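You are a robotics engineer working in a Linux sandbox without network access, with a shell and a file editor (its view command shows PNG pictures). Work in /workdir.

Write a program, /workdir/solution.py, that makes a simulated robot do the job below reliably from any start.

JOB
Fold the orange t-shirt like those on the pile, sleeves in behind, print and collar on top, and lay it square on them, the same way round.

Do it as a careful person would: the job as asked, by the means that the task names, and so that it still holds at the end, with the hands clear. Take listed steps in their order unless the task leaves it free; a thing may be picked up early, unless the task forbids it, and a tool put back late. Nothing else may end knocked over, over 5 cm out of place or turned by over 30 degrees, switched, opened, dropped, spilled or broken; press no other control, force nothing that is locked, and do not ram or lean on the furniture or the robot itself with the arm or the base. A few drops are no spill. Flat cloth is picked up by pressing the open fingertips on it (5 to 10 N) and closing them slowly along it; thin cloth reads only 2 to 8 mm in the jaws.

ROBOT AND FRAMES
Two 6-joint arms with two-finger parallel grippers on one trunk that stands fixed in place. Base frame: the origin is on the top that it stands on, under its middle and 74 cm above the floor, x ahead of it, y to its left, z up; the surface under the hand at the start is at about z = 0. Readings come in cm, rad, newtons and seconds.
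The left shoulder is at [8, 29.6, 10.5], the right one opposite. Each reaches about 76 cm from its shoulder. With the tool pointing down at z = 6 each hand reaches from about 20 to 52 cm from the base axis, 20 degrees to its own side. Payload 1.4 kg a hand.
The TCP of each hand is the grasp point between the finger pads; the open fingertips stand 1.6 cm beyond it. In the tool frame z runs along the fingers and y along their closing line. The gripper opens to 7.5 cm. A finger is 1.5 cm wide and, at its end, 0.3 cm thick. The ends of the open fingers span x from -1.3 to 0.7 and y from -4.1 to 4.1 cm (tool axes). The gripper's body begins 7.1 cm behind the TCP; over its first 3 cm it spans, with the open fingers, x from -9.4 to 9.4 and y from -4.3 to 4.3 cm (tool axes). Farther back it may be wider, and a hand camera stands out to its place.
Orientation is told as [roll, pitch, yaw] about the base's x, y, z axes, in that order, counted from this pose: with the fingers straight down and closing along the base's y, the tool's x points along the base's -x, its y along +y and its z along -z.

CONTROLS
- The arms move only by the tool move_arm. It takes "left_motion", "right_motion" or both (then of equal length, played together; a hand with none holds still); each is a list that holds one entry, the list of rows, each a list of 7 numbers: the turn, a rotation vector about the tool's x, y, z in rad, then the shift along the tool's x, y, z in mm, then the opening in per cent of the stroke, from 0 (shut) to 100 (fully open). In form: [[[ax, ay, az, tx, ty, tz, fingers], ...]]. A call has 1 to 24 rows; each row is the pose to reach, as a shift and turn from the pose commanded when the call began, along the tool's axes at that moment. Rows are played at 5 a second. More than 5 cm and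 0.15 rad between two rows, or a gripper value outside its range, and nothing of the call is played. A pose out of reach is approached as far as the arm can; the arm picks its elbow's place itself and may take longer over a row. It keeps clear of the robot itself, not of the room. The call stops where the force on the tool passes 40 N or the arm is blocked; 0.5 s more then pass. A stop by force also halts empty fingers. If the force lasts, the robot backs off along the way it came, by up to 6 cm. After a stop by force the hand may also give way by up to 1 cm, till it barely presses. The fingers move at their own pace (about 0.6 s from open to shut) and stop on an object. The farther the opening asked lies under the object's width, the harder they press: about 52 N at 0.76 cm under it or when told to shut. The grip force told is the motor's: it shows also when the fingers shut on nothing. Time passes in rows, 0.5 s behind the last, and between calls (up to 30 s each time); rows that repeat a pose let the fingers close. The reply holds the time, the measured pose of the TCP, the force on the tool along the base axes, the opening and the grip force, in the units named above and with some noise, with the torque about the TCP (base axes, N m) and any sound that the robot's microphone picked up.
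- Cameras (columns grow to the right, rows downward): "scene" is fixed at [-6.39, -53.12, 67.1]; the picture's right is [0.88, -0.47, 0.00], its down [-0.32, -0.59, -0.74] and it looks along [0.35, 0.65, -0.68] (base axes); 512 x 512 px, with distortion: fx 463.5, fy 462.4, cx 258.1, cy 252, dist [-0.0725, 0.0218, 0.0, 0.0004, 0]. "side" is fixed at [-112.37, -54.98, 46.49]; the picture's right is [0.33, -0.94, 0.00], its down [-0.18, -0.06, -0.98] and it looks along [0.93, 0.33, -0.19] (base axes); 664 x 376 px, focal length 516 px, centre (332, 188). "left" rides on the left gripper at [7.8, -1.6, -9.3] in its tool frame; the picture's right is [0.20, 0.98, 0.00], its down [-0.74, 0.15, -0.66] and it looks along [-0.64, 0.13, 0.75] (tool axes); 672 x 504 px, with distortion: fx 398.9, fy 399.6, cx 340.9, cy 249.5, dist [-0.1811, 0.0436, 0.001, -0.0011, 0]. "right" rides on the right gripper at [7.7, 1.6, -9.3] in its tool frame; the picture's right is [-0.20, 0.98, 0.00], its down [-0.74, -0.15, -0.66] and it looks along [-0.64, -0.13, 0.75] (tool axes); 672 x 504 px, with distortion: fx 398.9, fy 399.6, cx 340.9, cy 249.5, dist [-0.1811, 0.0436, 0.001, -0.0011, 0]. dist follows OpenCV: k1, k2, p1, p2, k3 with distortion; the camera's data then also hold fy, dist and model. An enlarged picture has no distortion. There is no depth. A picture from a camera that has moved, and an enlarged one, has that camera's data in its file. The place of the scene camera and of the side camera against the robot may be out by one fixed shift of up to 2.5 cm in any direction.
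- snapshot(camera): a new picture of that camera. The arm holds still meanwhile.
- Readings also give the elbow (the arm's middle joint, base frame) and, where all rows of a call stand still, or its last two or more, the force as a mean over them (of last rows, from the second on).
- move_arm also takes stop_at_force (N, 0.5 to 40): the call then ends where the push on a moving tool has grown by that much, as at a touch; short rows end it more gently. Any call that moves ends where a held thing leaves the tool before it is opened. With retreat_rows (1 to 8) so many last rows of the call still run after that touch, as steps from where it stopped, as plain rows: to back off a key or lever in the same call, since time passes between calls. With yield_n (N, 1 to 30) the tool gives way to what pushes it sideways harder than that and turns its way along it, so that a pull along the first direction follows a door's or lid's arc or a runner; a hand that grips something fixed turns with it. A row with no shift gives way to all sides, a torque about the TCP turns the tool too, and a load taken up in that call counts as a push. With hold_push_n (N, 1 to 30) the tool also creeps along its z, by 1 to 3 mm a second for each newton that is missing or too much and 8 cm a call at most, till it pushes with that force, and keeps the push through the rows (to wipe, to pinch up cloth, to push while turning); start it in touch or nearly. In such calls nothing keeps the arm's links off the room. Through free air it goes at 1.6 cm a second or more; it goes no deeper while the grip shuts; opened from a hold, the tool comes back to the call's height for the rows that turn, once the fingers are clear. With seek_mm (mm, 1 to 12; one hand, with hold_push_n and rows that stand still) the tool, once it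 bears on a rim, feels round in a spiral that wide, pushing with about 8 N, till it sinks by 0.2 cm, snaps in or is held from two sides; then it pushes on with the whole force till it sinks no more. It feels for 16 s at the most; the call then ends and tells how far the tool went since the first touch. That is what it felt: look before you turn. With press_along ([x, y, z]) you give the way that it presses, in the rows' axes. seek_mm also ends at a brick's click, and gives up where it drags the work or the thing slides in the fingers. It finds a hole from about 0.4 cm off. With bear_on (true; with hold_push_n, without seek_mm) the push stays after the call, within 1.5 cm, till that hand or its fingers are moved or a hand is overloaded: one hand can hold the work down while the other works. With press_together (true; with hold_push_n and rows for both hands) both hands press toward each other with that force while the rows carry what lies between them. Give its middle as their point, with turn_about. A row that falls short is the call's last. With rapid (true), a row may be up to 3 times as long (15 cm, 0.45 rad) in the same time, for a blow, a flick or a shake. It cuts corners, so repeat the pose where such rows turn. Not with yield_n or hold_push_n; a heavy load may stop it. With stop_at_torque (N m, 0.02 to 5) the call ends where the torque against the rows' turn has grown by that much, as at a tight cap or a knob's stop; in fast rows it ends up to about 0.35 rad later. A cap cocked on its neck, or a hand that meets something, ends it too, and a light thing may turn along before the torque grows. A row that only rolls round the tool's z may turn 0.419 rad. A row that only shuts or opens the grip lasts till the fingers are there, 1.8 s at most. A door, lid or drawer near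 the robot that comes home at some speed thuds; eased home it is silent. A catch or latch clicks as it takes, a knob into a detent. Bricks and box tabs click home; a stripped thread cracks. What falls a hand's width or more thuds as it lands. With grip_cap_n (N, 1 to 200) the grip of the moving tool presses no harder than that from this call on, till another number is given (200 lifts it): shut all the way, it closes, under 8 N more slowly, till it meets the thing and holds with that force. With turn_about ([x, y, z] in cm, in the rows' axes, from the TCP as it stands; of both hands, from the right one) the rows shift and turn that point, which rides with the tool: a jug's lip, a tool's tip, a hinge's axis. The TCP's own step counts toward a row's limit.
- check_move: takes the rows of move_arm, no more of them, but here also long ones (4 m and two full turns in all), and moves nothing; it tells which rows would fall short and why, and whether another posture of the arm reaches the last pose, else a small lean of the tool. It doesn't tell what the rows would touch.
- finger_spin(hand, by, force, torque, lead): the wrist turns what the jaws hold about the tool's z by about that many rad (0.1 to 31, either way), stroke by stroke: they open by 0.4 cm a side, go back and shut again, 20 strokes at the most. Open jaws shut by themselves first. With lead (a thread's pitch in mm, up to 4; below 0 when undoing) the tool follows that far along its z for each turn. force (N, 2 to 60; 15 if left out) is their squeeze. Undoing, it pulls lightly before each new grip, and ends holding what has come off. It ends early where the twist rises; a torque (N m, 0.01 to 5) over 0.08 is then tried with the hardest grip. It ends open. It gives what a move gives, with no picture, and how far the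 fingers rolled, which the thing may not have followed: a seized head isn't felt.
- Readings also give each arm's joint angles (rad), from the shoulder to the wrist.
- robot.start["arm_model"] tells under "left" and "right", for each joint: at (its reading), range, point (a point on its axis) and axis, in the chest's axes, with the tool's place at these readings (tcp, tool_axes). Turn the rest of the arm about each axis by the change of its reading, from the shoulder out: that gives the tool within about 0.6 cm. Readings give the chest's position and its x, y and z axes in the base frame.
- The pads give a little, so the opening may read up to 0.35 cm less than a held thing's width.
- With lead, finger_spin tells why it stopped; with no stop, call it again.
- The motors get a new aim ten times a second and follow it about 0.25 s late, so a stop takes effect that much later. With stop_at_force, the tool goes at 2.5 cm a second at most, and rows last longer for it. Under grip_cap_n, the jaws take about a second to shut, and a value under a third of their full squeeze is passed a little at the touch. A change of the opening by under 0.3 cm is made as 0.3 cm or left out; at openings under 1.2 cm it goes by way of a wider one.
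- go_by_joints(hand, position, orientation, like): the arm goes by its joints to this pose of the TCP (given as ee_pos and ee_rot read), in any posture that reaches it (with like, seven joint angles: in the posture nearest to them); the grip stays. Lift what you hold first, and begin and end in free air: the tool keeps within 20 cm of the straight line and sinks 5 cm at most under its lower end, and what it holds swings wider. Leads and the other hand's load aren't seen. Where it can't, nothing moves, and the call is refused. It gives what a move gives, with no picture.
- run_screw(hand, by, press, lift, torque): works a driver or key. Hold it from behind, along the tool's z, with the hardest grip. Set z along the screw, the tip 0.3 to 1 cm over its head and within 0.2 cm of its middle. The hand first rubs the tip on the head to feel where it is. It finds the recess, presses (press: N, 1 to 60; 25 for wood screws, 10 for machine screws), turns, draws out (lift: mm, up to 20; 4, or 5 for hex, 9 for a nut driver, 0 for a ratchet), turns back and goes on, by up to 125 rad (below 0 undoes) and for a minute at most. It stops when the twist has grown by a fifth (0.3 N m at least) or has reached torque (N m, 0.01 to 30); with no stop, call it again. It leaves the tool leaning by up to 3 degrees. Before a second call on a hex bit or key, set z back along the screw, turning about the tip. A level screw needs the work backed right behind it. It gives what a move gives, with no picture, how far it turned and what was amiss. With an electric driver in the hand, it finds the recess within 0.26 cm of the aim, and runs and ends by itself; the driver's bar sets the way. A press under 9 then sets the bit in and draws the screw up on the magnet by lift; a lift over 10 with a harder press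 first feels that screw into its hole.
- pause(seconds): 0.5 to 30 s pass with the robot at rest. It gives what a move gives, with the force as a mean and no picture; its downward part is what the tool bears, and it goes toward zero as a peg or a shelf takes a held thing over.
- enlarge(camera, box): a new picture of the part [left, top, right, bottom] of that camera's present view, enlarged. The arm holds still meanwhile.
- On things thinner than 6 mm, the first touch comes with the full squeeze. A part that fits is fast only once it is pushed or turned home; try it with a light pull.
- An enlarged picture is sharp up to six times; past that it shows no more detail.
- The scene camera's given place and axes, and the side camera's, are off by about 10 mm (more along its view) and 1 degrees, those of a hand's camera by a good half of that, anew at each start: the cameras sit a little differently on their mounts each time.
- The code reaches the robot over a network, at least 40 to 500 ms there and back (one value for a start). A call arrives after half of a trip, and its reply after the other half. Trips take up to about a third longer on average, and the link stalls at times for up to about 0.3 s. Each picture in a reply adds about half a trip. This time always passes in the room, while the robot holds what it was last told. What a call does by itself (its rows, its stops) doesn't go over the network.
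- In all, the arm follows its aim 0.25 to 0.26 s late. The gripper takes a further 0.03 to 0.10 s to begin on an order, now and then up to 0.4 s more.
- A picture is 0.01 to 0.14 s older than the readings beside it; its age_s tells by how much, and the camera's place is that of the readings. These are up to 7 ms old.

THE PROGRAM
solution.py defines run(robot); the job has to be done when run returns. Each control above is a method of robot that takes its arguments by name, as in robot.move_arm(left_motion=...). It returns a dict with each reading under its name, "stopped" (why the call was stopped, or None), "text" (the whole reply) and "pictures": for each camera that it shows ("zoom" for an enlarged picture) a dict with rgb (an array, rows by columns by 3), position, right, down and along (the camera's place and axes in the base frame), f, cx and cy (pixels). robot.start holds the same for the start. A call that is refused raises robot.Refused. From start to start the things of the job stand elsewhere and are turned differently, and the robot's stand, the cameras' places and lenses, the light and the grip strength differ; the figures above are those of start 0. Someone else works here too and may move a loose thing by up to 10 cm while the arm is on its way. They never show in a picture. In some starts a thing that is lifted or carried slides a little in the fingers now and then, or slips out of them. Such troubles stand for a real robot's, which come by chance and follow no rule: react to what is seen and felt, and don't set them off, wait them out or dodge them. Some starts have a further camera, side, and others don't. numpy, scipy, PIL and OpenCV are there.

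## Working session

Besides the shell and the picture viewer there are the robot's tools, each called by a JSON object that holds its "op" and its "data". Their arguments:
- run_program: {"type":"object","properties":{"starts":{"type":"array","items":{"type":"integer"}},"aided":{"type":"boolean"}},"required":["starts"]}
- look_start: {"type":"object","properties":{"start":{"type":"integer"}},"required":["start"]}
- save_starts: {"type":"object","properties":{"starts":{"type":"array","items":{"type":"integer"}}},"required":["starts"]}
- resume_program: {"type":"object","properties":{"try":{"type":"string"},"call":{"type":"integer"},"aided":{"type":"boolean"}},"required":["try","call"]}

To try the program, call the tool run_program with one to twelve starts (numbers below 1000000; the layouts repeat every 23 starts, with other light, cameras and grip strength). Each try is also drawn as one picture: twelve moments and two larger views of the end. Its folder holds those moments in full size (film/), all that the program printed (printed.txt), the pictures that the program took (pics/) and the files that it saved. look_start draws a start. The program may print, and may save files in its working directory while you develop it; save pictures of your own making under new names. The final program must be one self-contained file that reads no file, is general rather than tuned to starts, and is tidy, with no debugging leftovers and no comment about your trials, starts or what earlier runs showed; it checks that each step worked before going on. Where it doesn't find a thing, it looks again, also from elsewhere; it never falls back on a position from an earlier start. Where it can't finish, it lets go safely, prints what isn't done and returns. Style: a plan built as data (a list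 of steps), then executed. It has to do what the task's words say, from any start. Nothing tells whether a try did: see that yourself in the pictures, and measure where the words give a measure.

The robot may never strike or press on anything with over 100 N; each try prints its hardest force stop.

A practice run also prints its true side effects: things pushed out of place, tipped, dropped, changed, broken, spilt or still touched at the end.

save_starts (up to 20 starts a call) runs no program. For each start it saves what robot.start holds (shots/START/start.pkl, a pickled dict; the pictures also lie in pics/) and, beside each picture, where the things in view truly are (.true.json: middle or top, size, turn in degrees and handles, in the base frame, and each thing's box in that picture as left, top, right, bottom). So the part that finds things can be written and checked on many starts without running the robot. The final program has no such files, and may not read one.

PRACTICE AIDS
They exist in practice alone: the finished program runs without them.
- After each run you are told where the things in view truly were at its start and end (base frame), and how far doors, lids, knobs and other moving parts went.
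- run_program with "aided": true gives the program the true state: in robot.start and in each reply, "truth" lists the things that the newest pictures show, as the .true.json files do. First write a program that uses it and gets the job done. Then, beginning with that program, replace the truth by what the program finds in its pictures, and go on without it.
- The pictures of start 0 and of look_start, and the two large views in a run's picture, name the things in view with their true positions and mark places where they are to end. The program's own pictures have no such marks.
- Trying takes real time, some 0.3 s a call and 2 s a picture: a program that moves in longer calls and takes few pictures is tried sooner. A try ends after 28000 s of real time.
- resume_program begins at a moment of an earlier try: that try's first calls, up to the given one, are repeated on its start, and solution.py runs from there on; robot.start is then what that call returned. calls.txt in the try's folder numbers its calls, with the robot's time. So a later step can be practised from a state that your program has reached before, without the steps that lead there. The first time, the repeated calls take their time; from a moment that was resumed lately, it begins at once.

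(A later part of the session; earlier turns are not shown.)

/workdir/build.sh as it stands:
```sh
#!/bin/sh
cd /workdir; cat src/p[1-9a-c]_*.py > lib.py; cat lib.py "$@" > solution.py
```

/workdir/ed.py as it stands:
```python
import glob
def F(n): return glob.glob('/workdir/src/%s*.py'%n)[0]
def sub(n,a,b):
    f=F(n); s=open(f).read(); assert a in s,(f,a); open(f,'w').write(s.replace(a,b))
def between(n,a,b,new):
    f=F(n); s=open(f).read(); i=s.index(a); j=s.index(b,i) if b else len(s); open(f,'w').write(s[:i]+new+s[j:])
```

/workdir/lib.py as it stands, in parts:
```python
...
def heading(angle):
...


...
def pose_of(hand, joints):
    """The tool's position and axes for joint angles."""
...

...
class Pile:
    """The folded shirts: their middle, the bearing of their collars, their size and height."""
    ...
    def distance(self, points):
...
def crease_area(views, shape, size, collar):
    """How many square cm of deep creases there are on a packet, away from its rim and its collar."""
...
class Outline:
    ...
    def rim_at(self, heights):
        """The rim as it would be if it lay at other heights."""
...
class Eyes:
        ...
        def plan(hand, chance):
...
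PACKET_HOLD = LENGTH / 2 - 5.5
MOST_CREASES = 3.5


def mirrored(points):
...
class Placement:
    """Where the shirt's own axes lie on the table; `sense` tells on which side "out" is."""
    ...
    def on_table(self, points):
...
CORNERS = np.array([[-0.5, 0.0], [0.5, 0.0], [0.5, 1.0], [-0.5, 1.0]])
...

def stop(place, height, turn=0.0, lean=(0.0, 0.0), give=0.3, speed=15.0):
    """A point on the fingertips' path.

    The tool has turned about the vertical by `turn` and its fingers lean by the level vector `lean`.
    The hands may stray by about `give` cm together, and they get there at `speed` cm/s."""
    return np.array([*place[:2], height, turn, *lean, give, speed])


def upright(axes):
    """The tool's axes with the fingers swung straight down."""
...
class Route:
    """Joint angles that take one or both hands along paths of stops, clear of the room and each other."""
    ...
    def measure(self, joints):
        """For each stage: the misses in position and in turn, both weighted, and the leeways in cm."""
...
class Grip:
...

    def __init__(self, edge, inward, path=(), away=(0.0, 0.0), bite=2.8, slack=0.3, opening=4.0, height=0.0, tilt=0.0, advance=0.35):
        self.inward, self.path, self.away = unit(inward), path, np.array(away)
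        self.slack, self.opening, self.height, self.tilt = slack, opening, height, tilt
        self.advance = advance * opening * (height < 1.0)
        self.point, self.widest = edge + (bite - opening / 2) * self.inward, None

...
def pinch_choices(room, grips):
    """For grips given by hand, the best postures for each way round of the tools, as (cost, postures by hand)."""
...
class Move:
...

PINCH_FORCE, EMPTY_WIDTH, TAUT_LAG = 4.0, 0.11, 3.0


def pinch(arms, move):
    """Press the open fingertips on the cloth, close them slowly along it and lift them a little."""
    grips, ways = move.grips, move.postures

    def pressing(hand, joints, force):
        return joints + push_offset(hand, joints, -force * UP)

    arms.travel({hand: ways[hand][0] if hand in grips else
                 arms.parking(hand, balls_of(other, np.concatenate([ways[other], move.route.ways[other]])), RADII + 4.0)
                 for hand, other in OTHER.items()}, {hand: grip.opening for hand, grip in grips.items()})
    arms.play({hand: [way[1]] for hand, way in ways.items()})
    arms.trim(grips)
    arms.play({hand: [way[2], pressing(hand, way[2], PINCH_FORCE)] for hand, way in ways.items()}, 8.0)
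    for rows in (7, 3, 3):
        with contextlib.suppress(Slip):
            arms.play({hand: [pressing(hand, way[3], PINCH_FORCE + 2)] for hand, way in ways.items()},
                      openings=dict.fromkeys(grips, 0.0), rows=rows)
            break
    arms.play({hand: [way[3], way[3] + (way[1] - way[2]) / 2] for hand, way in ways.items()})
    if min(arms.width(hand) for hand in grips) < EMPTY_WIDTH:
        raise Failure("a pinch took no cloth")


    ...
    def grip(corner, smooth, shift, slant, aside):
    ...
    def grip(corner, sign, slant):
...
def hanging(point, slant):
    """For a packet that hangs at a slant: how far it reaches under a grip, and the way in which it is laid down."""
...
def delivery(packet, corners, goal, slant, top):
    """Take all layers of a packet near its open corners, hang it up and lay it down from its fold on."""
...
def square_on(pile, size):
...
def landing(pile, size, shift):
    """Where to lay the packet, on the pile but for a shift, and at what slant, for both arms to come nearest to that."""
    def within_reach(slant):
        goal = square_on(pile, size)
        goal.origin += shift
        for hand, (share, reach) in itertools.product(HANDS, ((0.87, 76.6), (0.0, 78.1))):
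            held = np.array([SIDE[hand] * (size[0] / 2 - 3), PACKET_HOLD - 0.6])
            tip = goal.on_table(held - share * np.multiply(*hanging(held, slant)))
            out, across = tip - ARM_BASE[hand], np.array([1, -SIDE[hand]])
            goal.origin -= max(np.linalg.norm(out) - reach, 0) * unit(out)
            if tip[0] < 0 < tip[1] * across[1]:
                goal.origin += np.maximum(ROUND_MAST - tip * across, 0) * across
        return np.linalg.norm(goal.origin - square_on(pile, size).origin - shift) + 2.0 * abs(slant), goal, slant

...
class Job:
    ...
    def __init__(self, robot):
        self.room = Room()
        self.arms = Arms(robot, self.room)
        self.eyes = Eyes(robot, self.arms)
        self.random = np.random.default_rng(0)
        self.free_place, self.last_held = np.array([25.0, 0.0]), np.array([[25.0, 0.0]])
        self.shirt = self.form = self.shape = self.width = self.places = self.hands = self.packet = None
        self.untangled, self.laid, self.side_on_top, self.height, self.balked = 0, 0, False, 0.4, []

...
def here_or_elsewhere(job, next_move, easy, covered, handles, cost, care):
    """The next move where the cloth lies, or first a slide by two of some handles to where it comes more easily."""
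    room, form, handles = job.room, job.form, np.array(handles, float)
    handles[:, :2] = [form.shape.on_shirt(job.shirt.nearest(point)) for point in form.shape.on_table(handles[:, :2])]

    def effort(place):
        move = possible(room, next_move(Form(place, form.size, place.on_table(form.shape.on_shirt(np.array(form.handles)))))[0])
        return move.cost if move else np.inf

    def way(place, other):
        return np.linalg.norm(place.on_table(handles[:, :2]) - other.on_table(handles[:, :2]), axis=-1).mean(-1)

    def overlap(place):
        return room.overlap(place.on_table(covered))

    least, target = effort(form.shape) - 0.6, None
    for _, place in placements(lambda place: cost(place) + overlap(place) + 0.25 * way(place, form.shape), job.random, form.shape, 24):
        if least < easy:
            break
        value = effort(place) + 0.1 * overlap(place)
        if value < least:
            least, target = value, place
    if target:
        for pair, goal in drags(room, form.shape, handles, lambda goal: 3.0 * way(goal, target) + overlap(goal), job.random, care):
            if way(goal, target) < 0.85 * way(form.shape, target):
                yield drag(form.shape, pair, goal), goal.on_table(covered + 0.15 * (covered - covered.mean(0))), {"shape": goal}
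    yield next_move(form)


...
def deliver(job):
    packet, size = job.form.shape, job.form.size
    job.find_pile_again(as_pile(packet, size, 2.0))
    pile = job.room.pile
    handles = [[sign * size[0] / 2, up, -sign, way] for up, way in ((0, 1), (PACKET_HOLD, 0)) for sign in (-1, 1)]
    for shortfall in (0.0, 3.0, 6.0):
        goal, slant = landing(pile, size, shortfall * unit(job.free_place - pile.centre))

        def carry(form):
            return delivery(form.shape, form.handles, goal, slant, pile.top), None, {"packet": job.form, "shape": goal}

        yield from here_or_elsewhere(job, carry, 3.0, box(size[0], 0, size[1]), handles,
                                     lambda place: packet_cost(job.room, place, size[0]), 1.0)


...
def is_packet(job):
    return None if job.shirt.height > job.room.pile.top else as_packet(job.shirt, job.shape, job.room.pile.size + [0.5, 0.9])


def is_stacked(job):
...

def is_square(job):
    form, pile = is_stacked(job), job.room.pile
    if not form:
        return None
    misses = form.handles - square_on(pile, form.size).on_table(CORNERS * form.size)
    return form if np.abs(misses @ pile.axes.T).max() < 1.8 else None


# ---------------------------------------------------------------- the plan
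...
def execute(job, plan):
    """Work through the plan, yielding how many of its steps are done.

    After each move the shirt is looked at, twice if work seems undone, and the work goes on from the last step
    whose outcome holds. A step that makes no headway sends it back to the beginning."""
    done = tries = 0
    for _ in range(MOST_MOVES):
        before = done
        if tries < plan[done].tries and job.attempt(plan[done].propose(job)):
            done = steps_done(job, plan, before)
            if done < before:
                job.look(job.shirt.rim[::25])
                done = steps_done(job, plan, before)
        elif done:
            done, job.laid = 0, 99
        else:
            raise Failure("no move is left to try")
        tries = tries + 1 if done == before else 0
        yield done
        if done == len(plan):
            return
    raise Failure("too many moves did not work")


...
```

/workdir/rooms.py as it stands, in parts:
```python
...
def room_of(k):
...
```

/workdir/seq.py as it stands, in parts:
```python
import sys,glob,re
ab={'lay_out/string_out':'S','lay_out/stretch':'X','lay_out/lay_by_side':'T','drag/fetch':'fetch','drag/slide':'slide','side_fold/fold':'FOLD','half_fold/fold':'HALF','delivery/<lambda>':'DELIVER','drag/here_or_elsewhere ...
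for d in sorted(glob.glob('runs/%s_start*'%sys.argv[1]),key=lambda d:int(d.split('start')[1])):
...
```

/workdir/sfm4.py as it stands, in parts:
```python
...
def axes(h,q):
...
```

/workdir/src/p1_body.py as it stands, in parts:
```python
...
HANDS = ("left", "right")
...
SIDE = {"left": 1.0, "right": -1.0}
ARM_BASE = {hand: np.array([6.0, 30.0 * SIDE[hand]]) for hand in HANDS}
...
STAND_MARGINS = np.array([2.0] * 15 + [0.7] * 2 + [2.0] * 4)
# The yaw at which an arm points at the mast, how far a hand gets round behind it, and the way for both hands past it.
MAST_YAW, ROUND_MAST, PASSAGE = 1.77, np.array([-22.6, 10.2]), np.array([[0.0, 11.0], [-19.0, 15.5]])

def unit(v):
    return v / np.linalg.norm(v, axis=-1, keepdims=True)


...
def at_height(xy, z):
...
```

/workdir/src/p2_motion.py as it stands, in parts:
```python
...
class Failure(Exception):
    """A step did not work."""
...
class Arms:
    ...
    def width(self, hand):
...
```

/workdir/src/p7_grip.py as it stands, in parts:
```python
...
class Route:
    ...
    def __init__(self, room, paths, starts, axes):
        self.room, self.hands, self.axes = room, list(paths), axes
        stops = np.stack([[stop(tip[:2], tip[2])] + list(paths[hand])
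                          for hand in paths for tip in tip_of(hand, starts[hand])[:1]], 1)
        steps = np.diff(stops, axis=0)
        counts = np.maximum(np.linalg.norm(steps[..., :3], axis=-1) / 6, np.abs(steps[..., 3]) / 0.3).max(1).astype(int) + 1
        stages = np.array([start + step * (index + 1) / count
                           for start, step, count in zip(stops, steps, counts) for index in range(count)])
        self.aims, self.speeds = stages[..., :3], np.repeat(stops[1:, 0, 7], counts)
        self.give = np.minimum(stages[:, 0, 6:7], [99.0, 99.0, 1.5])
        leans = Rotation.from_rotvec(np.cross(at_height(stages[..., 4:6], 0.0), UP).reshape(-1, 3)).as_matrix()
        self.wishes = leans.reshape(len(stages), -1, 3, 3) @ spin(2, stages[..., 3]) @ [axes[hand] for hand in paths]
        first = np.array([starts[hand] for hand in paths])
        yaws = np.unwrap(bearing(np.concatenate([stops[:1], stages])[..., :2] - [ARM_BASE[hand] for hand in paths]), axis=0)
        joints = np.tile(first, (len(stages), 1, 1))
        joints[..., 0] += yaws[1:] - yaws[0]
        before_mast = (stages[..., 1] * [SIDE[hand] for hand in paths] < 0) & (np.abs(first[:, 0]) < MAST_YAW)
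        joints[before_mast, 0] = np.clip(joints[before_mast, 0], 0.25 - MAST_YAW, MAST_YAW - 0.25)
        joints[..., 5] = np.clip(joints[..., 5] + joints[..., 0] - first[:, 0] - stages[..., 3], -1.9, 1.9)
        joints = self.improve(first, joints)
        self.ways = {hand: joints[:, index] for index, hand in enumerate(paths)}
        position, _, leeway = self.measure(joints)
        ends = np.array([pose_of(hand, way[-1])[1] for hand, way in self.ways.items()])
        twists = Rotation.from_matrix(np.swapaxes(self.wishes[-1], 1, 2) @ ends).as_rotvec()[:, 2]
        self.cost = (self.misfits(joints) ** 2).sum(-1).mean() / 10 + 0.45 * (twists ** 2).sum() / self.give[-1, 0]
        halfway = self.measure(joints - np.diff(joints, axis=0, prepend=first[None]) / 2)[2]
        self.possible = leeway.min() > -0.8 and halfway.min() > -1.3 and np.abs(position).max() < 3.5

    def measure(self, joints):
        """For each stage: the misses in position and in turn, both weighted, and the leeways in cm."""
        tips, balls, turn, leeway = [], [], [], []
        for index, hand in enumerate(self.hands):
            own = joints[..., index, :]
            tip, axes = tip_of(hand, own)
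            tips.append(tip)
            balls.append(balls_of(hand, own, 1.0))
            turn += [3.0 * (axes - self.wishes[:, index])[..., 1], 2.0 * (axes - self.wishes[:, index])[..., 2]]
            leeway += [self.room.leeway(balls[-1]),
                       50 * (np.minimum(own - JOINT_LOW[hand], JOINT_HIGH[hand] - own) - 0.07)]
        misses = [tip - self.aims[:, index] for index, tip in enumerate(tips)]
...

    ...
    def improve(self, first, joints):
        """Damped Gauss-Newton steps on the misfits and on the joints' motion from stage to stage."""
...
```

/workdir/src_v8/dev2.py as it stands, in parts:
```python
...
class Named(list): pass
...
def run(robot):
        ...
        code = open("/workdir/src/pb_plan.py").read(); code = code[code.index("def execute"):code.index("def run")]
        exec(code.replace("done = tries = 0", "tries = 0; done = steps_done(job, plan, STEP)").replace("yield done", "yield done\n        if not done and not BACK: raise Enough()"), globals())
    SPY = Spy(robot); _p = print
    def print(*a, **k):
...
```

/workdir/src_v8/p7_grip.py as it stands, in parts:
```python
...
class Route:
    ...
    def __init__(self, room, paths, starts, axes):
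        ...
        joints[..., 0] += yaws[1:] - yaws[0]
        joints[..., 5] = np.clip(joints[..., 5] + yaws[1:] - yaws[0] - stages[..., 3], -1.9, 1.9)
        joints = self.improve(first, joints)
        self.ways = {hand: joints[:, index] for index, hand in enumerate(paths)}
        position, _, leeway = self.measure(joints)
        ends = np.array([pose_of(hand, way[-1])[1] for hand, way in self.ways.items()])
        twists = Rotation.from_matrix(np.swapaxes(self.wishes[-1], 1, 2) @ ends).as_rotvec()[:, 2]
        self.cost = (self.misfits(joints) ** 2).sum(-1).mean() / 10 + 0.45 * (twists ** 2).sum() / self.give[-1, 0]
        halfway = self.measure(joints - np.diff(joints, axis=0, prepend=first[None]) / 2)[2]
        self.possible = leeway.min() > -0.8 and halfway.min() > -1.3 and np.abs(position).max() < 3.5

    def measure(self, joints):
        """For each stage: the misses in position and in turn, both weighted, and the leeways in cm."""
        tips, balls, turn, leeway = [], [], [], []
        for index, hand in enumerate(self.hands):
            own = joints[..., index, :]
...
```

```bash
cd /workdir && cat > u28.py <<'E'
from maps import *
import lib,sys,time,st
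np.set_printoptions(precision=1, suppress=True, linewidth=200)
k=int(sys.argv[1]); rng=np.random.default_rng(0)
if len(sys.argv)>2: lib.PASSAGE=np.array(eval(sys.argv[2]),float)
out=[];ok=[]
for n in range(16):
    room=room_of(k); p=room.pile; pile=room.pile=Pile(p.centre+.5*rng.normal(size=2),p.collar+.02*rng.normal(),p.size,4.0)
    size=np.array([20.5,22.8])+.6*rng.normal(size=2); goal,slant=landing(pile,size,np.zeros(2))
    a=np.radians(-32+9*rng.normal()); P=Placement(np.array([31.,3.])+2*rng.normal(size=2)-15*heading(a),a,-1)
    o=delivery(P,P.on_table([[s*size[0]/2,PACKET_HOLD] for s in (1,-1)]),goal,slant,pile.top)
    cost,post=sorted(pinch_choices(room,o[0]),key=lambda c:c[0])[0]
    r=Route(room,{h:g.path for h,g in o[0].items()},{h:w[3]+(w[1]-w[2])/2 for h,w in post.items()},{h:upright(pose_of(h,w[3])[1]) for h,w in post.items()})
    J=np.stack([r.ways[h] for h in r.hands],1); pos,_,lee=r.measure(J)
    first=np.array([post[h][3]+(post[h][1]-post[h][2])/2 for h in r.hands])
    half=r.measure(J-np.diff(J,axis=0,prepend=first[None])/2)[2]
    if r.possible: ok.append((r.cost,np.abs(np.diff(J,axis=0)).max(),slant))
    else: out.append('%.0f p%.1f@%d l%.1f%s h%.1f%s'%(np.degrees(a),np.abs(pos).max(),np.abs(pos).max(1).argmax()-len(J),lee.min(),(int(lee.min(1).argmin()-len(J)),int(lee.min(0).argmin())),half.min(),(int(half.min(1).argmin()-len(J)),int(half.min(0).argmin()))))
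print(k,sys.argv[2:],len(ok),np.mean(ok,0),*out[:5],sep=' | ')
E
export OMP_NUM_THREADS=1; for k in 1 12 21; do for P in "[[0,11],[-19,15.5]]" "[[3,7],[-19,19]]" "[[3,7],[-19,24]]" "[[3,7],[-24,22]]"; do python u28.py $k "$P" & done; done | sort
```

```text
1 | ['[[0,11],[-19,15.5]]'] | 2 | [1.  0.6 0. ] | -29 p3.6@-16 l0.0(-7, 38) h-0.6(-15, 213) | -34 p5.4@-8 l-1.4(-8, 33) h-5.9(-7, 33) | -20 p5.2@-8 l-1.2(-8, 33) h-6.6(-7, 33) | -30 p2.5@-9 l-0.1(-7, 38) h-3.9(-8, 33) | -33 p3.6@-16 l-0.9(-16, 204) h-5.2(-7, 33)
1 | ['[[3,7],[-19,19]]'] | 4 | [1.3 0.5 0. ] | -29 p3.5@-17 l-0.9(-17, 204) h-4.5(-16, 205) | -34 p5.4@-8 l-1.6(-8, 33) h-5.6(-7, 33) | -20 p5.5@-8 l-0.8(-8, 33) h-6.1(-7, 33) | -30 p5.2@-8 l-1.1(-8, 33) h-6.5(-7, 33) | -26 p3.3@-9 l-0.8(-1, 36) h-3.1(-8, 33)
1 | ['[[3,7],[-19,24]]'] | 4 | [1.4 0.4 0. ] | -29 p3.5@-17 l-0.9(-17, 204) h-4.5(-16, 205) | -34 p5.6@-8 l-1.2(-8, 33) h-6.0(-7, 33) | -20 p5.4@-8 l-0.8(-8, 33) h-6.3(-7, 33) | -30 p5.4@-8 l-1.3(-8, 33) h-6.6(-7, 33) | -33 p1.4@-11 l-0.3(-7, 33) h-5.1(-7, 33)
1 | ['[[3,7],[-24,22]]'] | 3 | [1.2 0.4 0. ] | -29 p3.5@-17 l-0.9(-17, 204) h-4.5(-16, 205) | -34 p5.2@-8 l-0.9(-8, 33) h-6.4(-7, 33) | -20 p5.7@-8 l-1.2(-8, 33) h-6.1(-7, 33) | -30 p5.0@-8 l-1.6(-8, 33) h-6.9(-7, 33) | -33 p1.4@-10 l-0.3(-7, 33) h-5.3(-7, 33)
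12 | ['[[0,11],[-19,15.5]]'] | 12 | [0.8 0.7 0. ] | -20 p4.0@-16 l-0.9(-16, 204) h-4.1(-15, 205) | -35 p4.3@-15 l-0.0(-7, 38) h-7.5(-15, 129) | -39 p3.9@-16 l-0.8(-16, 204) h-4.2(-15, 205) | -39 p3.7@-16 l-2.8(-16, 213) h-5.7(-15, 205)
12 | ['[[3,7],[-19,19]]'] | 13 | [0.8 0.7 0. ] | -20 p4.0@-16 l-2.4(-16, 213) h-5.2(-15, 205) | -30 p3.4@-16 l-1.0(-16, 204) h-5.3(-15, 205) | -26 p3.2@-16 l-0.1(-7, 38) h-1.4(-12, 33)
12 | ['[[3,7],[-19,24]]'] | 13 | [0.8 0.7 0. ] | -20 p3.8@-17 l-0.9(-17, 204) h-4.6(-16, 205) | -30 p3.4@-17 l-1.0(-17, 204) h-5.3(-16, 205) | -39 p1.8@-17 l-0.1(-7, 38) h-1.6(-16, 207)
12 | ['[[3,7],[-24,22]]'] | 13 | [0.8 0.7 0. ] | -20 p3.8@-17 l-0.9(-17, 204) h-4.5(-16, 205) | -30 p3.4@-17 l-1.0(-17, 204) h-5.3(-16, 205) | -39 p2.4@-17 l-0.6(-17, 213) h-4.5(-16, 205)
21 | ['[[0,11],[-19,15.5]]'] | 0 | nan | -29 p5.1@-8 l-1.0(-8, 33) h-5.8(-7, 33) | -34 p3.6@-7 l-1.5(-7, 36) h-2.2(-8, 33) | -20 p3.1@-9 l-0.7(-1, 38) h-2.7(-8, 33) | -30 p5.0@-8 l-1.3(-6, 36) h-5.7(-7, 33) | -33 p5.3@-8 l-0.8(-8, 33) h-5.7(-7, 33)
21 | ['[[3,7],[-19,19]]'] | 0 | nan | -29 p5.1@-8 l-1.3(-7, 36) h-5.2(-7, 33) | -34 p3.5@-7 l-1.6(-7, 36) h-2.0(-8, 33) | -20 p3.0@-9 l-0.7(-1, 38) h-2.6(-8, 33) | -30 p5.2@-8 l-1.3(-6, 36) h-5.6(-7, 33) | -33 p5.3@-8 l-1.1(-8, 33) h-5.7(-7, 33)
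21 | ['[[3,7],[-19,24]]'] | 4 | [1.4 0.5 0. ] | -29 p5.0@-8 l-0.8(-8, 33) h-5.8(-7, 33) | -34 p3.6@-7 l-1.6(-6, 36) h-1.7(-6, 36) | -30 p5.2@-8 l-1.4(-6, 36) h-5.6(-7, 33) | -33 p3.5@-9 l-0.7(-5, 36) h-3.0(-8, 33) | -35 p4.9@-8 l-1.1(-8, 33) h-6.4(-7, 33)
21 | ['[[3,7],[-24,22]]'] | 2 | [1.4 0.4 0. ] | -29 p5.2@-8 l-1.0(-8, 33) h-5.9(-7, 33) | -34 p3.5@-9 l-1.5(-7, 36) h-2.1(-8, 33) | -30 p4.9@-8 l-1.5(-7, 36) h-6.0(-7, 33) | -33 p5.3@-8 l-1.2(-8, 33) h-5.7(-7, 33) | -35 p5.5@-8 l-0.9(-8, 33) h-6.0(-7, 33)
numpy/_core/fromnumeric.py:3860: RuntimeWarning: Mean of empty slice.
  return _methods._mean(a, axis=axis, dtype=dtype,
numpy/_core/_methods.py:144: RuntimeWarning: invalid value encountered in scalar divide
  ret = ret.dtype.type(ret / rcount)
numpy/_core/fromnumeric.py:3860: RuntimeWarning: Mean of empty slice.
  return _methods._mean(a, axis=axis, dtype=dtype,
numpy/_core/_methods.py:144: RuntimeWarning: invalid value encountered in scalar divide
  ret = ret.dtype.type(ret / rcount)
```

```bash
cd /workdir && python - <<'E'
from ed import *
between('p1','# The yaw at which','\n\ndef unit','''# The way for both hands past the mast, how far a hand gets round behind it, and the left arm's posture for that.
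PASSAGE, ROUND_MAST = np.array([[3.0, 7.0], [-19.0, 19.0]]), np.array([-22.6, 10.2])
ROUND_MAST_JOINTS = np.array([-1.68, 0.35, 1.05, 1.35, -0.95, -1.55])
''')
between('p7','        before_mast = (','        self.ways = {','''        joints[..., 5] = np.clip(joints[..., 5] + yaws[1:] - yaws[0] - stages[..., 3], -1.9, 1.9)
        for index, side in enumerate(SIDE[hand] for hand in paths):
            behind = (self.aims[:, index, :2] * [1, side] < 0).all(1) & (stops[0, index, 0] > 0)
            joints[behind, index] = ROUND_MAST_JOINTS * [side, 1, 1, 1, side, side]
        for _ in range(3):
            joints = self.improve(first, joints)
            position, _, leeway = self.measure(joints)
            halfway = self.measure(joints - np.diff(joints, axis=0, prepend=first[None]) / 2)[2].min(1)
            self.possible = leeway.min() > -0.8 and halfway.min() > -1.3 and np.abs(position).max() < 3.5
            if halfway.min() > min(leeway.min() - 0.5, -1.3):
                break
            leap = joints[max(halfway.argmin() - 4, 0):halfway.argmin() + 3]
            leap[:] = np.linspace(leap[0], leap[-1], len(leap))
''')
sub('p7','''        position, _, leeway = self.measure(joints)
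        ends =''','''        ends =''')
between('p7','''        halfway = self.measure(joints - np.diff(joints, axis=0, prepend=first[None]) / 2)[2]
''','\n    def measure','')
E
sed -n '/^class Route/,/def measure/p' src/p7_grip.py | tail -26; sed -n 48,58p src/p1_body.py; export OMP_NUM_THREADS=1; ./build.sh; for k in 1 12 21; do for P in "[[0,11],[-19,15.5]]" "[[3,7],[-19,19]]" "[[3,7],[-19,24]]" ; do python u28.py $k "$P" 2>&1 | cut -c1-330 & done; done | sort
```

```text
        self.give = np.minimum(stages[:, 0, 6:7], [99.0, 99.0, 1.5])
        leans = Rotation.from_rotvec(np.cross(at_height(stages[..., 4:6], 0.0), UP).reshape(-1, 3)).as_matrix()
        self.wishes = leans.reshape(len(stages), -1, 3, 3) @ spin(2, stages[..., 3]) @ [axes[hand] for hand in paths]
        first = np.array([starts[hand] for hand in paths])
        yaws = np.unwrap(bearing(np.concatenate([stops[:1], stages])[..., :2] - [ARM_BASE[hand] for hand in paths]), axis=0)
        joints = np.tile(first, (len(stages), 1, 1))
        joints[..., 0] += yaws[1:] - yaws[0]
        joints[..., 5] = np.clip(joints[..., 5] + yaws[1:] - yaws[0] - stages[..., 3], -1.9, 1.9)
        for index, side in enumerate(SIDE[hand] for hand in paths):
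            behind = (self.aims[:, index, :2] * [1, side] < 0).all(1) & (stops[0, index, 0] > 0)
            joints[behind, index] = ROUND_MAST_JOINTS * [side, 1, 1, 1, side, side]
        for _ in range(3):
            joints = self.improve(first, joints)
            position, _, leeway = self.measure(joints)
            halfway = self.measure(joints - np.diff(joints, axis=0, prepend=first[None]) / 2)[2].min(1)
            self.possible = leeway.min() > -0.8 and halfway.min() > -1.3 and np.abs(position).max() < 3.5
            if halfway.min() > min(leeway.min() - 0.5, -1.3):
                break
            leap = joints[max(halfway.argmin() - 4, 0):halfway.argmin() + 3]
            leap[:] = np.linspace(leap[0], leap[-1], len(leap))
        self.ways = {hand: joints[:, index] for index, hand in enumerate(paths)}
        ends = np.array([pose_of(hand, way[-1])[1] for hand, way in self.ways.items()])
        twists = Rotation.from_matrix(np.swapaxes(self.wishes[-1], 1, 2) @ ends).as_rotvec()[:, 2]
        self.cost = (self.misfits(joints) ** 2).sum(-1).mean() / 10 + 0.45 * (twists ** 2).sum() / self.give[-1, 0]

    def measure(self, joints):
TRUNK_BALLS = np.array([[0, 0, 2, 5.6], [0, 0, 7, 4.8]]
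                       + [[-0.37 * (z - 8), 0, z, 2.8] for z in range(12, 60, 4)]
                       + [[-19, 0, 62, 4.0], [-15, 0, 70, 8.0]], float)
STAND_BALLS = np.concatenate([TRUNK_BALLS, [[6, y, 1, 4.2] for y in (-39, -21, 21, 39)]])
STAND_MARGINS = np.array([2.0] * 15 + [0.7] * 2 + [2.0] * 4)
# The way for both hands past the mast, how far a hand gets round behind it, and the left arm's posture for that.
PASSAGE, ROUND_MAST = np.array([[3.0, 7.0], [-19.0, 19.0]]), np.array([-22.6, 10.2])
ROUND_MAST_JOINTS = np.array([-1.68, 0.35, 1.05, 1.35, -0.95, -1.55])


def unit(v):
1 | ['[[0,11],[-19,15.5]]'] | 16 | [1.  0.5 0. ]
1 | ['[[3,7],[-19,19]]'] | 16 | [1.  0.4 0. ]
1 | ['[[3,7],[-19,24]]'] | 16 | [1.  0.4 0. ]
12 | ['[[0,11],[-19,15.5]]'] | 16 | [0.8 0.6 0. ]
12 | ['[[3,7],[-19,19]]'] | 16 | [0.8 0.6 0. ]
12 | ['[[3,7],[-19,24]]'] | 16 | [0.8 0.7 0. ]
21 | ['[[0,11],[-19,15.5]]'] | 11 | [1.1 0.4 0. ] | -34 p1.5@-1 l-1.0(-1, 38) h-0.8(-1, 38) | -43 p1.3@-1 l-0.8(-1, 38) h-0.6(-1, 38) | -26 p1.3@-1 l-0.9(-1, 38) h-0.7(-1, 38) | -23 p1.5@-1 l-0.9(-1, 38) h-0.7(-1, 38) | -29 p1.3@-1 l-0.8(-1, 38) h-0.6(-1, 38)
21 | ['[[3,7],[-19,19]]'] | 11 | [1.1 0.4 0. ] | -34 p1.5@-1 l-1.0(-1, 38) h-0.8(-1, 38) | -43 p1.3@-1 l-0.8(-1, 38) h-0.6(-1, 38) | -26 p1.3@-1 l-0.9(-1, 38) h-0.7(-1, 38) | -23 p1.5@-1 l-0.9(-1, 38) h-0.7(-1, 38) | -29 p1.3@-1 l-0.8(-1, 38) h-0.6(-1, 38)
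21 | ['[[3,7],[-19,24]]'] | 11 | [1.2 0.3 0. ] | -34 p1.5@-1 l-1.0(-1, 38) h-0.8(-1, 38) | -43 p1.5@-12 l-0.8(-1, 38) h-0.6(-1, 38) | -26 p1.4@-12 l-0.9(-1, 38) h-0.7(-1, 38) | -23 p1.5@-1 l-0.9(-1, 38) h-0.7(-1, 38) | -29 p1.5@-12 l-0.8(-1, 38) h-0.6(-1, 38)
```

```bash
cd /workdir && python - <<'E'
from ed import *
sub('p1','''# The way for both hands past the mast, how far a hand gets round behind it, and the left arm's posture for that.
PASSAGE, ROUND_MAST = np.array([[3.0, 7.0], [-19.0, 19.0]]), np.array([-22.6, 10.2])
''','''# The way for both hands past the mast, and the posture in which the left arm reaches round it.
PASSAGE = np.array([[3.0, 7.0], [-19.0, 19.0]])
''')
between('p9','        for hand, (share, reach) in','        return np.linalg.norm(goal.origin','''        for hand, (share, reach, round_mast) in itertools.product(HANDS, ((0.87, 76.6, [-22.4, 8.5]), (0.0, 78.1, [-14.8, 8.5]))):
            held = np.array([SIDE[hand] * (size[0] / 2 - 3), PACKET_HOLD - 0.6])
            tip = goal.on_table(held - share * np.multiply(*hanging(held, slant)))
            out, across = tip - ARM_BASE[hand], np.array([1, -SIDE[hand]])
            goal.origin -= max(np.linalg.norm(out) - reach, 0) * unit(out)
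            if tip[0] < 0 < tip[1] * across[1]:
                goal.origin += np.maximum(round_mast - tip * across, 0) * across
''')
E
sed -i 's/,slant))$/,slant,*(goal.origin-square_on(pile,size).origin)@pile.axes.T))/' u28.py; export OMP_NUM_THREADS=1; ./build.sh; for k in 1 12 21; do python u28.py $k 2>&1 | cut -c1-330 & done | sort
```

```text
1 | [] | 16 | [ 0.8  0.4  0.1 -0.1  0.2]
12 | [] | 16 | [ 0.7  0.5  0.1 -0.   0.1]
21 | [] | 16 | [ 1.1  0.4  0.  -0.9  0.4]
```

```bash
cd /workdir && for r in runs/038_start{92,93,95,97,98,101,102,106,113,301} runs/039_start106 runs/040_start101; do echo "== $r"; grep -A99 -m1 "ok is_strip\|ok is_packet" $r/brief.txt | grep -E "^  >|widths|ok is|!!" | cut -c1-75 | sed -E 's/ \[.*cost/ cost/; s/after.*//; s/^ +//; s/\/here_or_elsewhere//' | head -14 | tr '\n' ';' | cut -c1-520; echo; done; tail -22 runs/040_start101/brief.txt | cut -c1-220
```

```text
== runs/038_start92

== runs/038_start93
ok is_strip [28.9 39.3] -104 [20.4 47. ];> half_fold/fold cost 2.2 ;widths 0.23 0.32;> lay_out/string_out cost 0.6 ;widths 0.27;> lay_out/string_out cost 0.3 ;widths 0.29;> lay_out/stretch cost 0.4 ;widths 0.23 0.26;> lay_out/lay_by_side cost 0.6 ;widths 0.23 0.21;> lay_out/lay_by_side cost 0.7 a;widths 0.3 0.32;ok is_half_open [21.8 -4.9] 80 [11.5 11.2];

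== runs/038_start95
ok is_strip [12.7 20.8] -73 [22.1 46.8];> drag cost 0.6 af;widths 0.4 0.4;ok is_strip [59.1  0.6] -159 [22.1 46.4];> half_fold/fold cost 1.2 ;widths 0.34 0.27;> lay_out/string_out cost 0.5 ;widths 0.7;> lay_out/string_out cost 0.7 ;widths 0.29;> lay_out/stretch cost 13.4 aft;widths 0.27 0.41;!! A move had to be broken off: stopped in row 1 (left hand): the held th;

== runs/038_start97

== runs/038_start98

== runs/038_start101
ok is_strip [19.7 10.4] -76 [21.4 46.9];> drag cost 4.1 ;widths 0.55 0.35;ok is_strip [53.4 -8.6] -181 [22.5 46.7];> drag cost 1.1 a;widths 0.46 0.35;ok is_strip [54.  -8.1] -191 [22.5 46.3];> half_fold/fold cost 1.1 ;widths 0.26 0.38;ok is_packet [33.  -4.8] -7 [23.3 22.8];

== runs/038_start102

== runs/038_start106
ok is_strip [15.3 17.1] -72 [21.9 46.8];> drag cost 2.0 af;widths 0.38 0.46;ok is_strip [53.7 -6.7] -185 [21.6 46.7];> half_fold/fold cost 1.2 ;widths 0.38 0.42;> lay_out/string_out cost 0.6 ;widths 0.61;> lay_out/string_out cost 0.6 ;widths 0.23;> lay_out/stretch cost 0.9 ;widths 0.3 0.27;> lay_out/stretch cost 0.7 ;widths 0.34 0.27;

== runs/038_start113
ok is_strip [29.8 40.6] -103 [20.9 46.7];> half_fold/fold cost 2.0 ;widths 0.31 0.39;

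== runs/038_start301
ok is_strip [34.2 22.8] -117 [21.2 46.9];> drag cost 1.6 a;widths 0.21 0.35;ok is_strip [51.6 11.8] -162 [21.5 45.8];> half_fold/fold cost 1.4 ;widths 0.32 0.32;ok is_packet [32.6  6.2] 16 [23.5 21.9];> delivery/<lambda> cost 1.4 a;widths 0.37 0.67;> lay_out/string_out cost 0.9 ;!! A move had to be broken off: stopped in row 5 (right hand): the held t;> lay_out/string_out cost 0.7 ;!! A move had to be broken off: stopped in row 3 (right hand): the held t;> lay_out/string_out cost 0.9 ;

== runs/039_start106
ok is_packet [32.3 -3.7] -8 [23.6 22.4];> drag cost 0.3 afte;widths 0.42 0.3;ok is_packet [31.  -5.3] 2 [23.5 21.7];> delivery/carry [31.  -5.3] 1 -1 [ 30.4 -42. ] 24 -1 2.9249134477417655 ;widths 0.68 0.68;ok is_stacked [ 31.3 -40.5] 25 [24.2 20.6];ok is_square [ 31.3 -40.5] 25 [24.2 20.5];!! The shirt is folded and lies square on the pile.;

== runs/040_start101
ok is_packet [33.  -4.8] -7 [23.3 22.8];> drag cost 0.4 afte;widths 0.46 0.55;ok is_packet [30.6 -7. ] 2 [23.6 22.8];> delivery/carry [30.6 -7. ] 2 -1 [ 40.5 -47. ] 59 -1 2.620277556828235 c;widths 0.64 0.72;ok is_stacked [ 42.4 -44.8] 59 [23.9 17.2];> drag/square_up [ 42.4 -44.8] 58 -1 [ 45.5 -52.7] 57 -1 2.62027755682823;widths 0.2;

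   TRUE hem, sleeves [ 7.2 23. ] [-11.4  23.6] [-3.9 11.3] [ 4.6 14. ] neck [-2.3 21.7] corners [-12.1  23.3] [12.1 23.5] [10.9  0.4] [-10.    0.3] top 4.1
   packet [23.6 22.8] fill 0.98 beyond 0.9 [0.2 6.8] [-1.6 20.5] crease 0.3
   ok is_packet [30.6 -7. ] 2 [23.6 22.8]
  > delivery/carry [30.6 -7. ] 2 -1 [ 40.5 -47. ] 59 -1 2.620277556828235 cost 2.2 after 1 L[47.8  4.3] R[ 48.7 -17.1]
   turn/miss/lean 57/-4/37 57/-1/8
   widths 0.64 0.72
LOOK 2 @53 t=655 real=165 cpu=9 area 606 print 77 views 3
   pile [ 49.6 -45.7] -30.5 [21.1 22.6] 2.6 true ([50.4, -45.2], -28.0) ([49.7, -44.6], -30.0)
   TRUE corners [ 1.6 -6.7] [ 6.1 15. ] [-15.5  15. ] [-18.1  -3.4] neck [-2.8 13.9] top 8.0 piles ([50.4, -45.2], -28.0) ([49.7, -44.6], -30.0)
   stack 1.1 [-0.  -1.  -0.3 -0.1] [23.9 17.2] 0.2
   seen corners [ 5.3 -3.1] [-18.7  -2.7] [-18.4  14.4] [ 5.5 14.1] marks [-7.3  2. ] [-4.6 15. ]
   ok is_stacked [ 42.4 -44.8] 59 [23.9 17.2]
  > drag/square_up [ 42.4 -44.8] 58 -1 [ 45.5 -52.7] 57 -1 2.620277556828235 cost 0.3 after 0 R[ 52. -49.]
   turn/miss/lean -1/0/20
   widths 0.2
LOOK 3 @72 t=684 real=224 cpu=11 area 596 print 65 views 3
   TRUE corners [ 9.  -8.1] [11.  10.7] [-15.8  14.4] [-12.9  -6.3] neck [ 5.2 11. ] top 7.8 piles ([50.4, -45.2], -28.0) ([49.7, -44.6], -30.0)
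   stack 2.0 [-2.2  0.3 -3.8  3. ] [25.7 22.2] 0.0
LOOK 4 @81 t=692 real=231 cpu=12 area 592 print 67 views 3
   TRUE corners [ 9.  -8.1] [11.  10.7] [-15.8  14.4] [-12.9  -6.3] neck [ 5.2 11. ] top 7.8 piles ([50.4, -45.2], -28.0) ([49.7, -44.6], -30.0)
   stack 2.1 [-2.2  0.3 -3.7  2.9] [25.4 22.2] 0.0
ENOUGH
```

```bash
cd /workdir && python - <<'E'
from ed import *
between('pa','def is_square(job):','    return form if np.abs(misses','''def is_square(job):
    form, pile = is_stacked(job), job.room.pile
    if not form or crease_area(job.shirt.views, form.shape, form.size, at_height(form.shape.on_table(form.marks[1]), pile.top + 2.5)) > MOST_CREASES:
        return None
    size = pile.size + BULK
    misses = (form.handles - square_on(pile, size).on_table(CORNERS * size)) @ pile.axes.T
    overhang = pile.distance(job.shirt.rim_at([1.0, pile.top - 1.0, pile.top + 1.5])).min(0).max()
''')
sub('pa','    return form if np.abs(misses @ pile.axes.T).max() < 1.8 else None','    return form if max(np.abs(misses).max(), np.abs(form.size - size).max(), overhang - 0.5) < 2.2 else None')
sub('pa','job.room.pile.size + [0.5, 0.9])','job.room.pile.size + BULK)')
sub('p6','MOST_CREASES = 3.5\n','MOST_CREASES = 3.5\nBULK = np.array([0.5, 0.9])\n')
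sub('pa','for shortfall in (0.0, 3.0, 6.0):','for shortfall in (0.0, 1.5, 3.0):')
sub('pa','        if least < easy:','        if least < easy + 1.5 * job.tries:')
sub('pa','self.untangled, self.laid, self.side_on_top, self.height, self.balked = 0, 0, False, 0.4, []','self.tries = self.untangled = self.laid = 0\n        self.side_on_top, self.height, self.balked = False, 0.4, []')
sub('pb','    done = tries = 0\n','    done = 0\n')
sub('pb','if tries < plan[done].tries and','if job.tries < plan[done].tries and')
sub('pb','        tries = tries + 1 if done == before else 0','        job.tries = job.tries + 1 if done == before else 0')
sub('p7','slack=0.3, opening=4.0, height=0.0, tilt=0.0, advance=0.35):','slack=0.3, opening=4.0, height=0.0, tilt=0.0,\n                 advance=0.35, thickness=EMPTY_WIDTH):')
sub('p7','self.slack, self.opening, self.height, self.tilt = slack, opening, height, tilt','self.slack, self.opening, self.height, self.tilt, self.thickness = slack, opening, height, tilt, thickness')
sub('p7','PINCH_FORCE, EMPTY_WIDTH, TAUT_LAG = 4.0, 0.11, 3.0\n\n\n','')
sub('p7','def stop(place,','PINCH_FORCE, EMPTY_WIDTH, TAUT_LAG = 4.0, 0.11, 3.0\n\n\ndef stop(place,')
sub('p7','''    if min(arms.width(hand) for hand in grips) < EMPTY_WIDTH:
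        raise Failure("a pinch took no cloth")''','''    if any(arms.width(hand) < grip.thickness for hand, grip in grips.items()):
        raise Failure("a pinch took too little cloth")''')
E
sed -i 's/code.replace("done = tries = 0", "tries = 0; done = steps_done(job, plan, STEP)")/code.replace("    done = 0\\n", "    done = steps_done(job, plan, STEP)\\n")/' src/dev2.py; grep -n "exec(code" src/dev2.py | cut -c1-120; grep -A8 "ok is_packet" runs/038_start301/brief.txt | cut -c1-200 | head -12; grep -B3 "ok is_packet" runs/038_start301/brief.txt | cut -c1-200 | head -4; ls runs/038_start301/pics | tail -30 | tr '\n' ' '; nproc
```

```text
153:        exec(code.replace("    done = 0\n", "    done = steps_done(job, plan, STEP)\n").replace("yield done", "yield
   ok is_packet [32.6  6.2] 16 [23.5 21.9]
  > delivery/<lambda> [32.6  6.2] 15 -1 [ 12.1 -48.9] -13 -1 4.0 cost 1.4 after 1 L[46.6 22.1] R[52.2  1.1]
   turn/miss/lean -30/-16/14 -30/-0/29
   widths 0.37 0.67
LOOK 8 @222 t=354 real=1439 cpu=43 area 577 print 24 views 3
   TRUE corners [10.7 10.9] [-12.5   6.6] [ -9.1 -12.2] [ 13.  -11.1] neck [-4.3  8.5] top 8.5 piles ([23.3, -51.9], -107.0) ([23.2, -51.6], -109.0)
LOOK 9 @239 t=377 real=1466 cpu=46 area 571 print 26 views 3
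   TRUE hem, sleeves [-53.2 -13. ] [-66.1 -20.1] [-62.7 -28.6] [-40.9 -25.8] neck [-54.5 -15. ] corners [-68.3 -21.1] [-46.5 -12.2] [-39.2 -29.9] [-58.5 -40.9] top 8.5
  > lay_out/string_out [38.2 20.5] 2 -1 cost 0.9 after 0 R[ 22.8 -50.1]
   widths 0.32 0.32
LOOK 7 @188 t=299 real=1181 cpu=39 area 512 print 48 views 2
   TRUE hem, sleeves [ 1.7 25.8] [-9.7 25.5] [-10.6  16.5] [9.6 9.6] neck [ 1.4 25.4] corners [-12.1   3. ] [-11.7  26.1] [10.4 24.2] [9.1 4.3] top 4.8
   ok is_packet [32.6  6.2] 16 [23.5 21.9]
363_right.json 363_right.png 366_left.json 366_left.png 367_right.json 367_right.png 383_left.json 383_left.png 384_right.json 384_right.png 399_left.json 399_left.png 400_right.json 400_right.png 415_left.json 415_left.png 416_right.json 416_right.png 419_left.json 419_left.png 420_right.json 420_right.png 435_left.json 435_left.png 436_right.json 436_right.png 439_left.json 439_left.png 440_right.json 440_right.png 2
```

```bash
cd /workdir && ls runs/038_start301/pics | grep png | awk -F_ '$1>188 && $1<226' | tr '\n' ' '; sed -n '/^#19[1-9]/p;/^#2[01][0-9] /p' runs/038_start301/dev.txt | grep -v "snap\|paus" | cut -c1-200 | tail -14
```

```text
189_left.png 190_right.png 204_left.png 205_right.png 213_right.png 214_left.png 216_right.png 217_left.png 223_left.png 224_right.png #197 work move real=1194 t=311.3 L18(31.2,22.0,36.4) e(0.2,0.3,0.8) F(0.7,-0.7,-0.5) w7.45 R18(32.0,-55.9,23.1) e(0.4,0.3,-0.6) F(-5.9,0.9,-5.4) w7.5
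#200 work move real=1201 t=317.4 L12(46.3,21.8,9.5) e(0.4,-0.3,0.3) F(-8.1,0.8,-4.1) w5.15 R12(51.6,1.2,8.5) e(0.0,0.6,-0.6) F(-9.5,-6.0,-6.6) w5.2
#201 work move real=1202 t=318.4 L2(46.6,22.1,4.6) e(0.0,0.1,0.3) F(-0.1,0.3,1.9) w5.15 R2(51.5,1.6,4.0) e(-0.7,0.5,-0.3) F(1.8,1.2,1.8) w5.2
#202 work move real=1203 t=319.3 L1(47.2,22.0,4.6) e(0.7,-0.0,0.3) F(-1.5,0.7,1.6) w5.15 R1(52.4,1.2,4.1) e(0.2,0.2,-0.2) F(-4.0,-1.8,0.8) w5.2
#203 work move real=1211 t=320.9 L5(47.2,22.0,0.3) e(1.3,-0.3,1.1) F(0.6,0.6,7.4) w5.17 R5(52.3,1.0,0.4) e(1.4,0.8,2.3) F(2.6,3.3,6.9) w5.2
#204 work move real=1238 t=323.5 L7(47.4,20.2,0.4) e(1.8,-0.5,1.8) F(-7.9,1.7,4.6) w0.37 R7(51.8,2.7,0.6) e(2.3,1.4,3.6) F(-5.0,-4.4,5.3) w0.69
#205 work move real=1250 t=324.6 L2(47.7,19.9,2.0) e(0.9,-0.3,-0.3) F(-3.5,1.2,-2.8) w0.37 R2(52.4,3.1,3.0) e(1.0,0.4,0.7) F(-4.5,-4.0,-2.7) w0.67
#208 work move real=1315 t=330.6 L24(21.5,-24.9,24.5) e(-0.2,-0.2,-0.2) F(-3.1,9.9,-7.1) w0.37 R24(21.0,-43.0,24.4) e(-0.0,-0.3,0.1) F(0.4,1.0,-2.1) w0.67
#209 work move real=1378 t=336.0 L24(30.4,-43.8,9.6) e(-0.5,-0.4,2.0) F(-1.4,2.3,2.3) w0.35 R24(26.5,-61.4,7.7) e(0.1,-0.5,0.2) F(-3.8,6.8,-1.5) w0.67
#210 work move real=1389 t=337.1 L2(30.7,-43.9,8.0) e(-0.5,-0.5,2.3) F(-5.9,12.6,2.1) w0.35 R2(26.6,-61.6,5.9) e(0.0,-0.6,0.3) F(-4.8,8.6,-1.8) w0.67
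#213 work move real=1407 t=338.7 L1(31.2,-43.7,7.2) e(-0.0,-0.3,1.5) F(-3.9,8.6,1.7) w2.53 R1(26.5,-61.7,5.7) e(-0.0,-0.7,0.1) F(-4.0,8.7,-2.3) w2.46
#214 work move real=1422 t=340.2 L4(32.6,-39.8,8.5) e(0.3,-0.2,-2.3) F(1.9,-4.7,-3.1) w2.53 R4(26.1,-65.8,10.6) e(0.1,-0.9,-0.9) F(-0.1,0.9,-3.6) w2.46
#215 look8 move real=1429 t=343.4 L12(15.6,5.1,24.0) e(0.3,-1.0,0.2) F(2.7,-1.8,4.4) w7.5 R12(32.4,-56.5,23.3) e(0.8,-0.4,-0.3) F(5.7,-1.4,3.5) w7.45
#218 look8 move real=1434 t=349.5 L18(15.6,5.4,23.8) e(0.3,-0.7,-0.0) F(2.2,-2.2,4.1) w7.5 R18(28.7,-54.5,35.0) e(-0.2,-0.6,-0.6) F(2.2,1.1,-4.8) w7.45
```

```bash
cd /workdir && rm -f v/m.png; p=runs/038_start301; python mont.py v/m.png 3 0.55 $p/top07.png $p/pics/204_left.png $p/pics/205_right.png $p/pics/214_left.png $p/pics/213_right.png $p/top08.png
```

```text
(no output)
```

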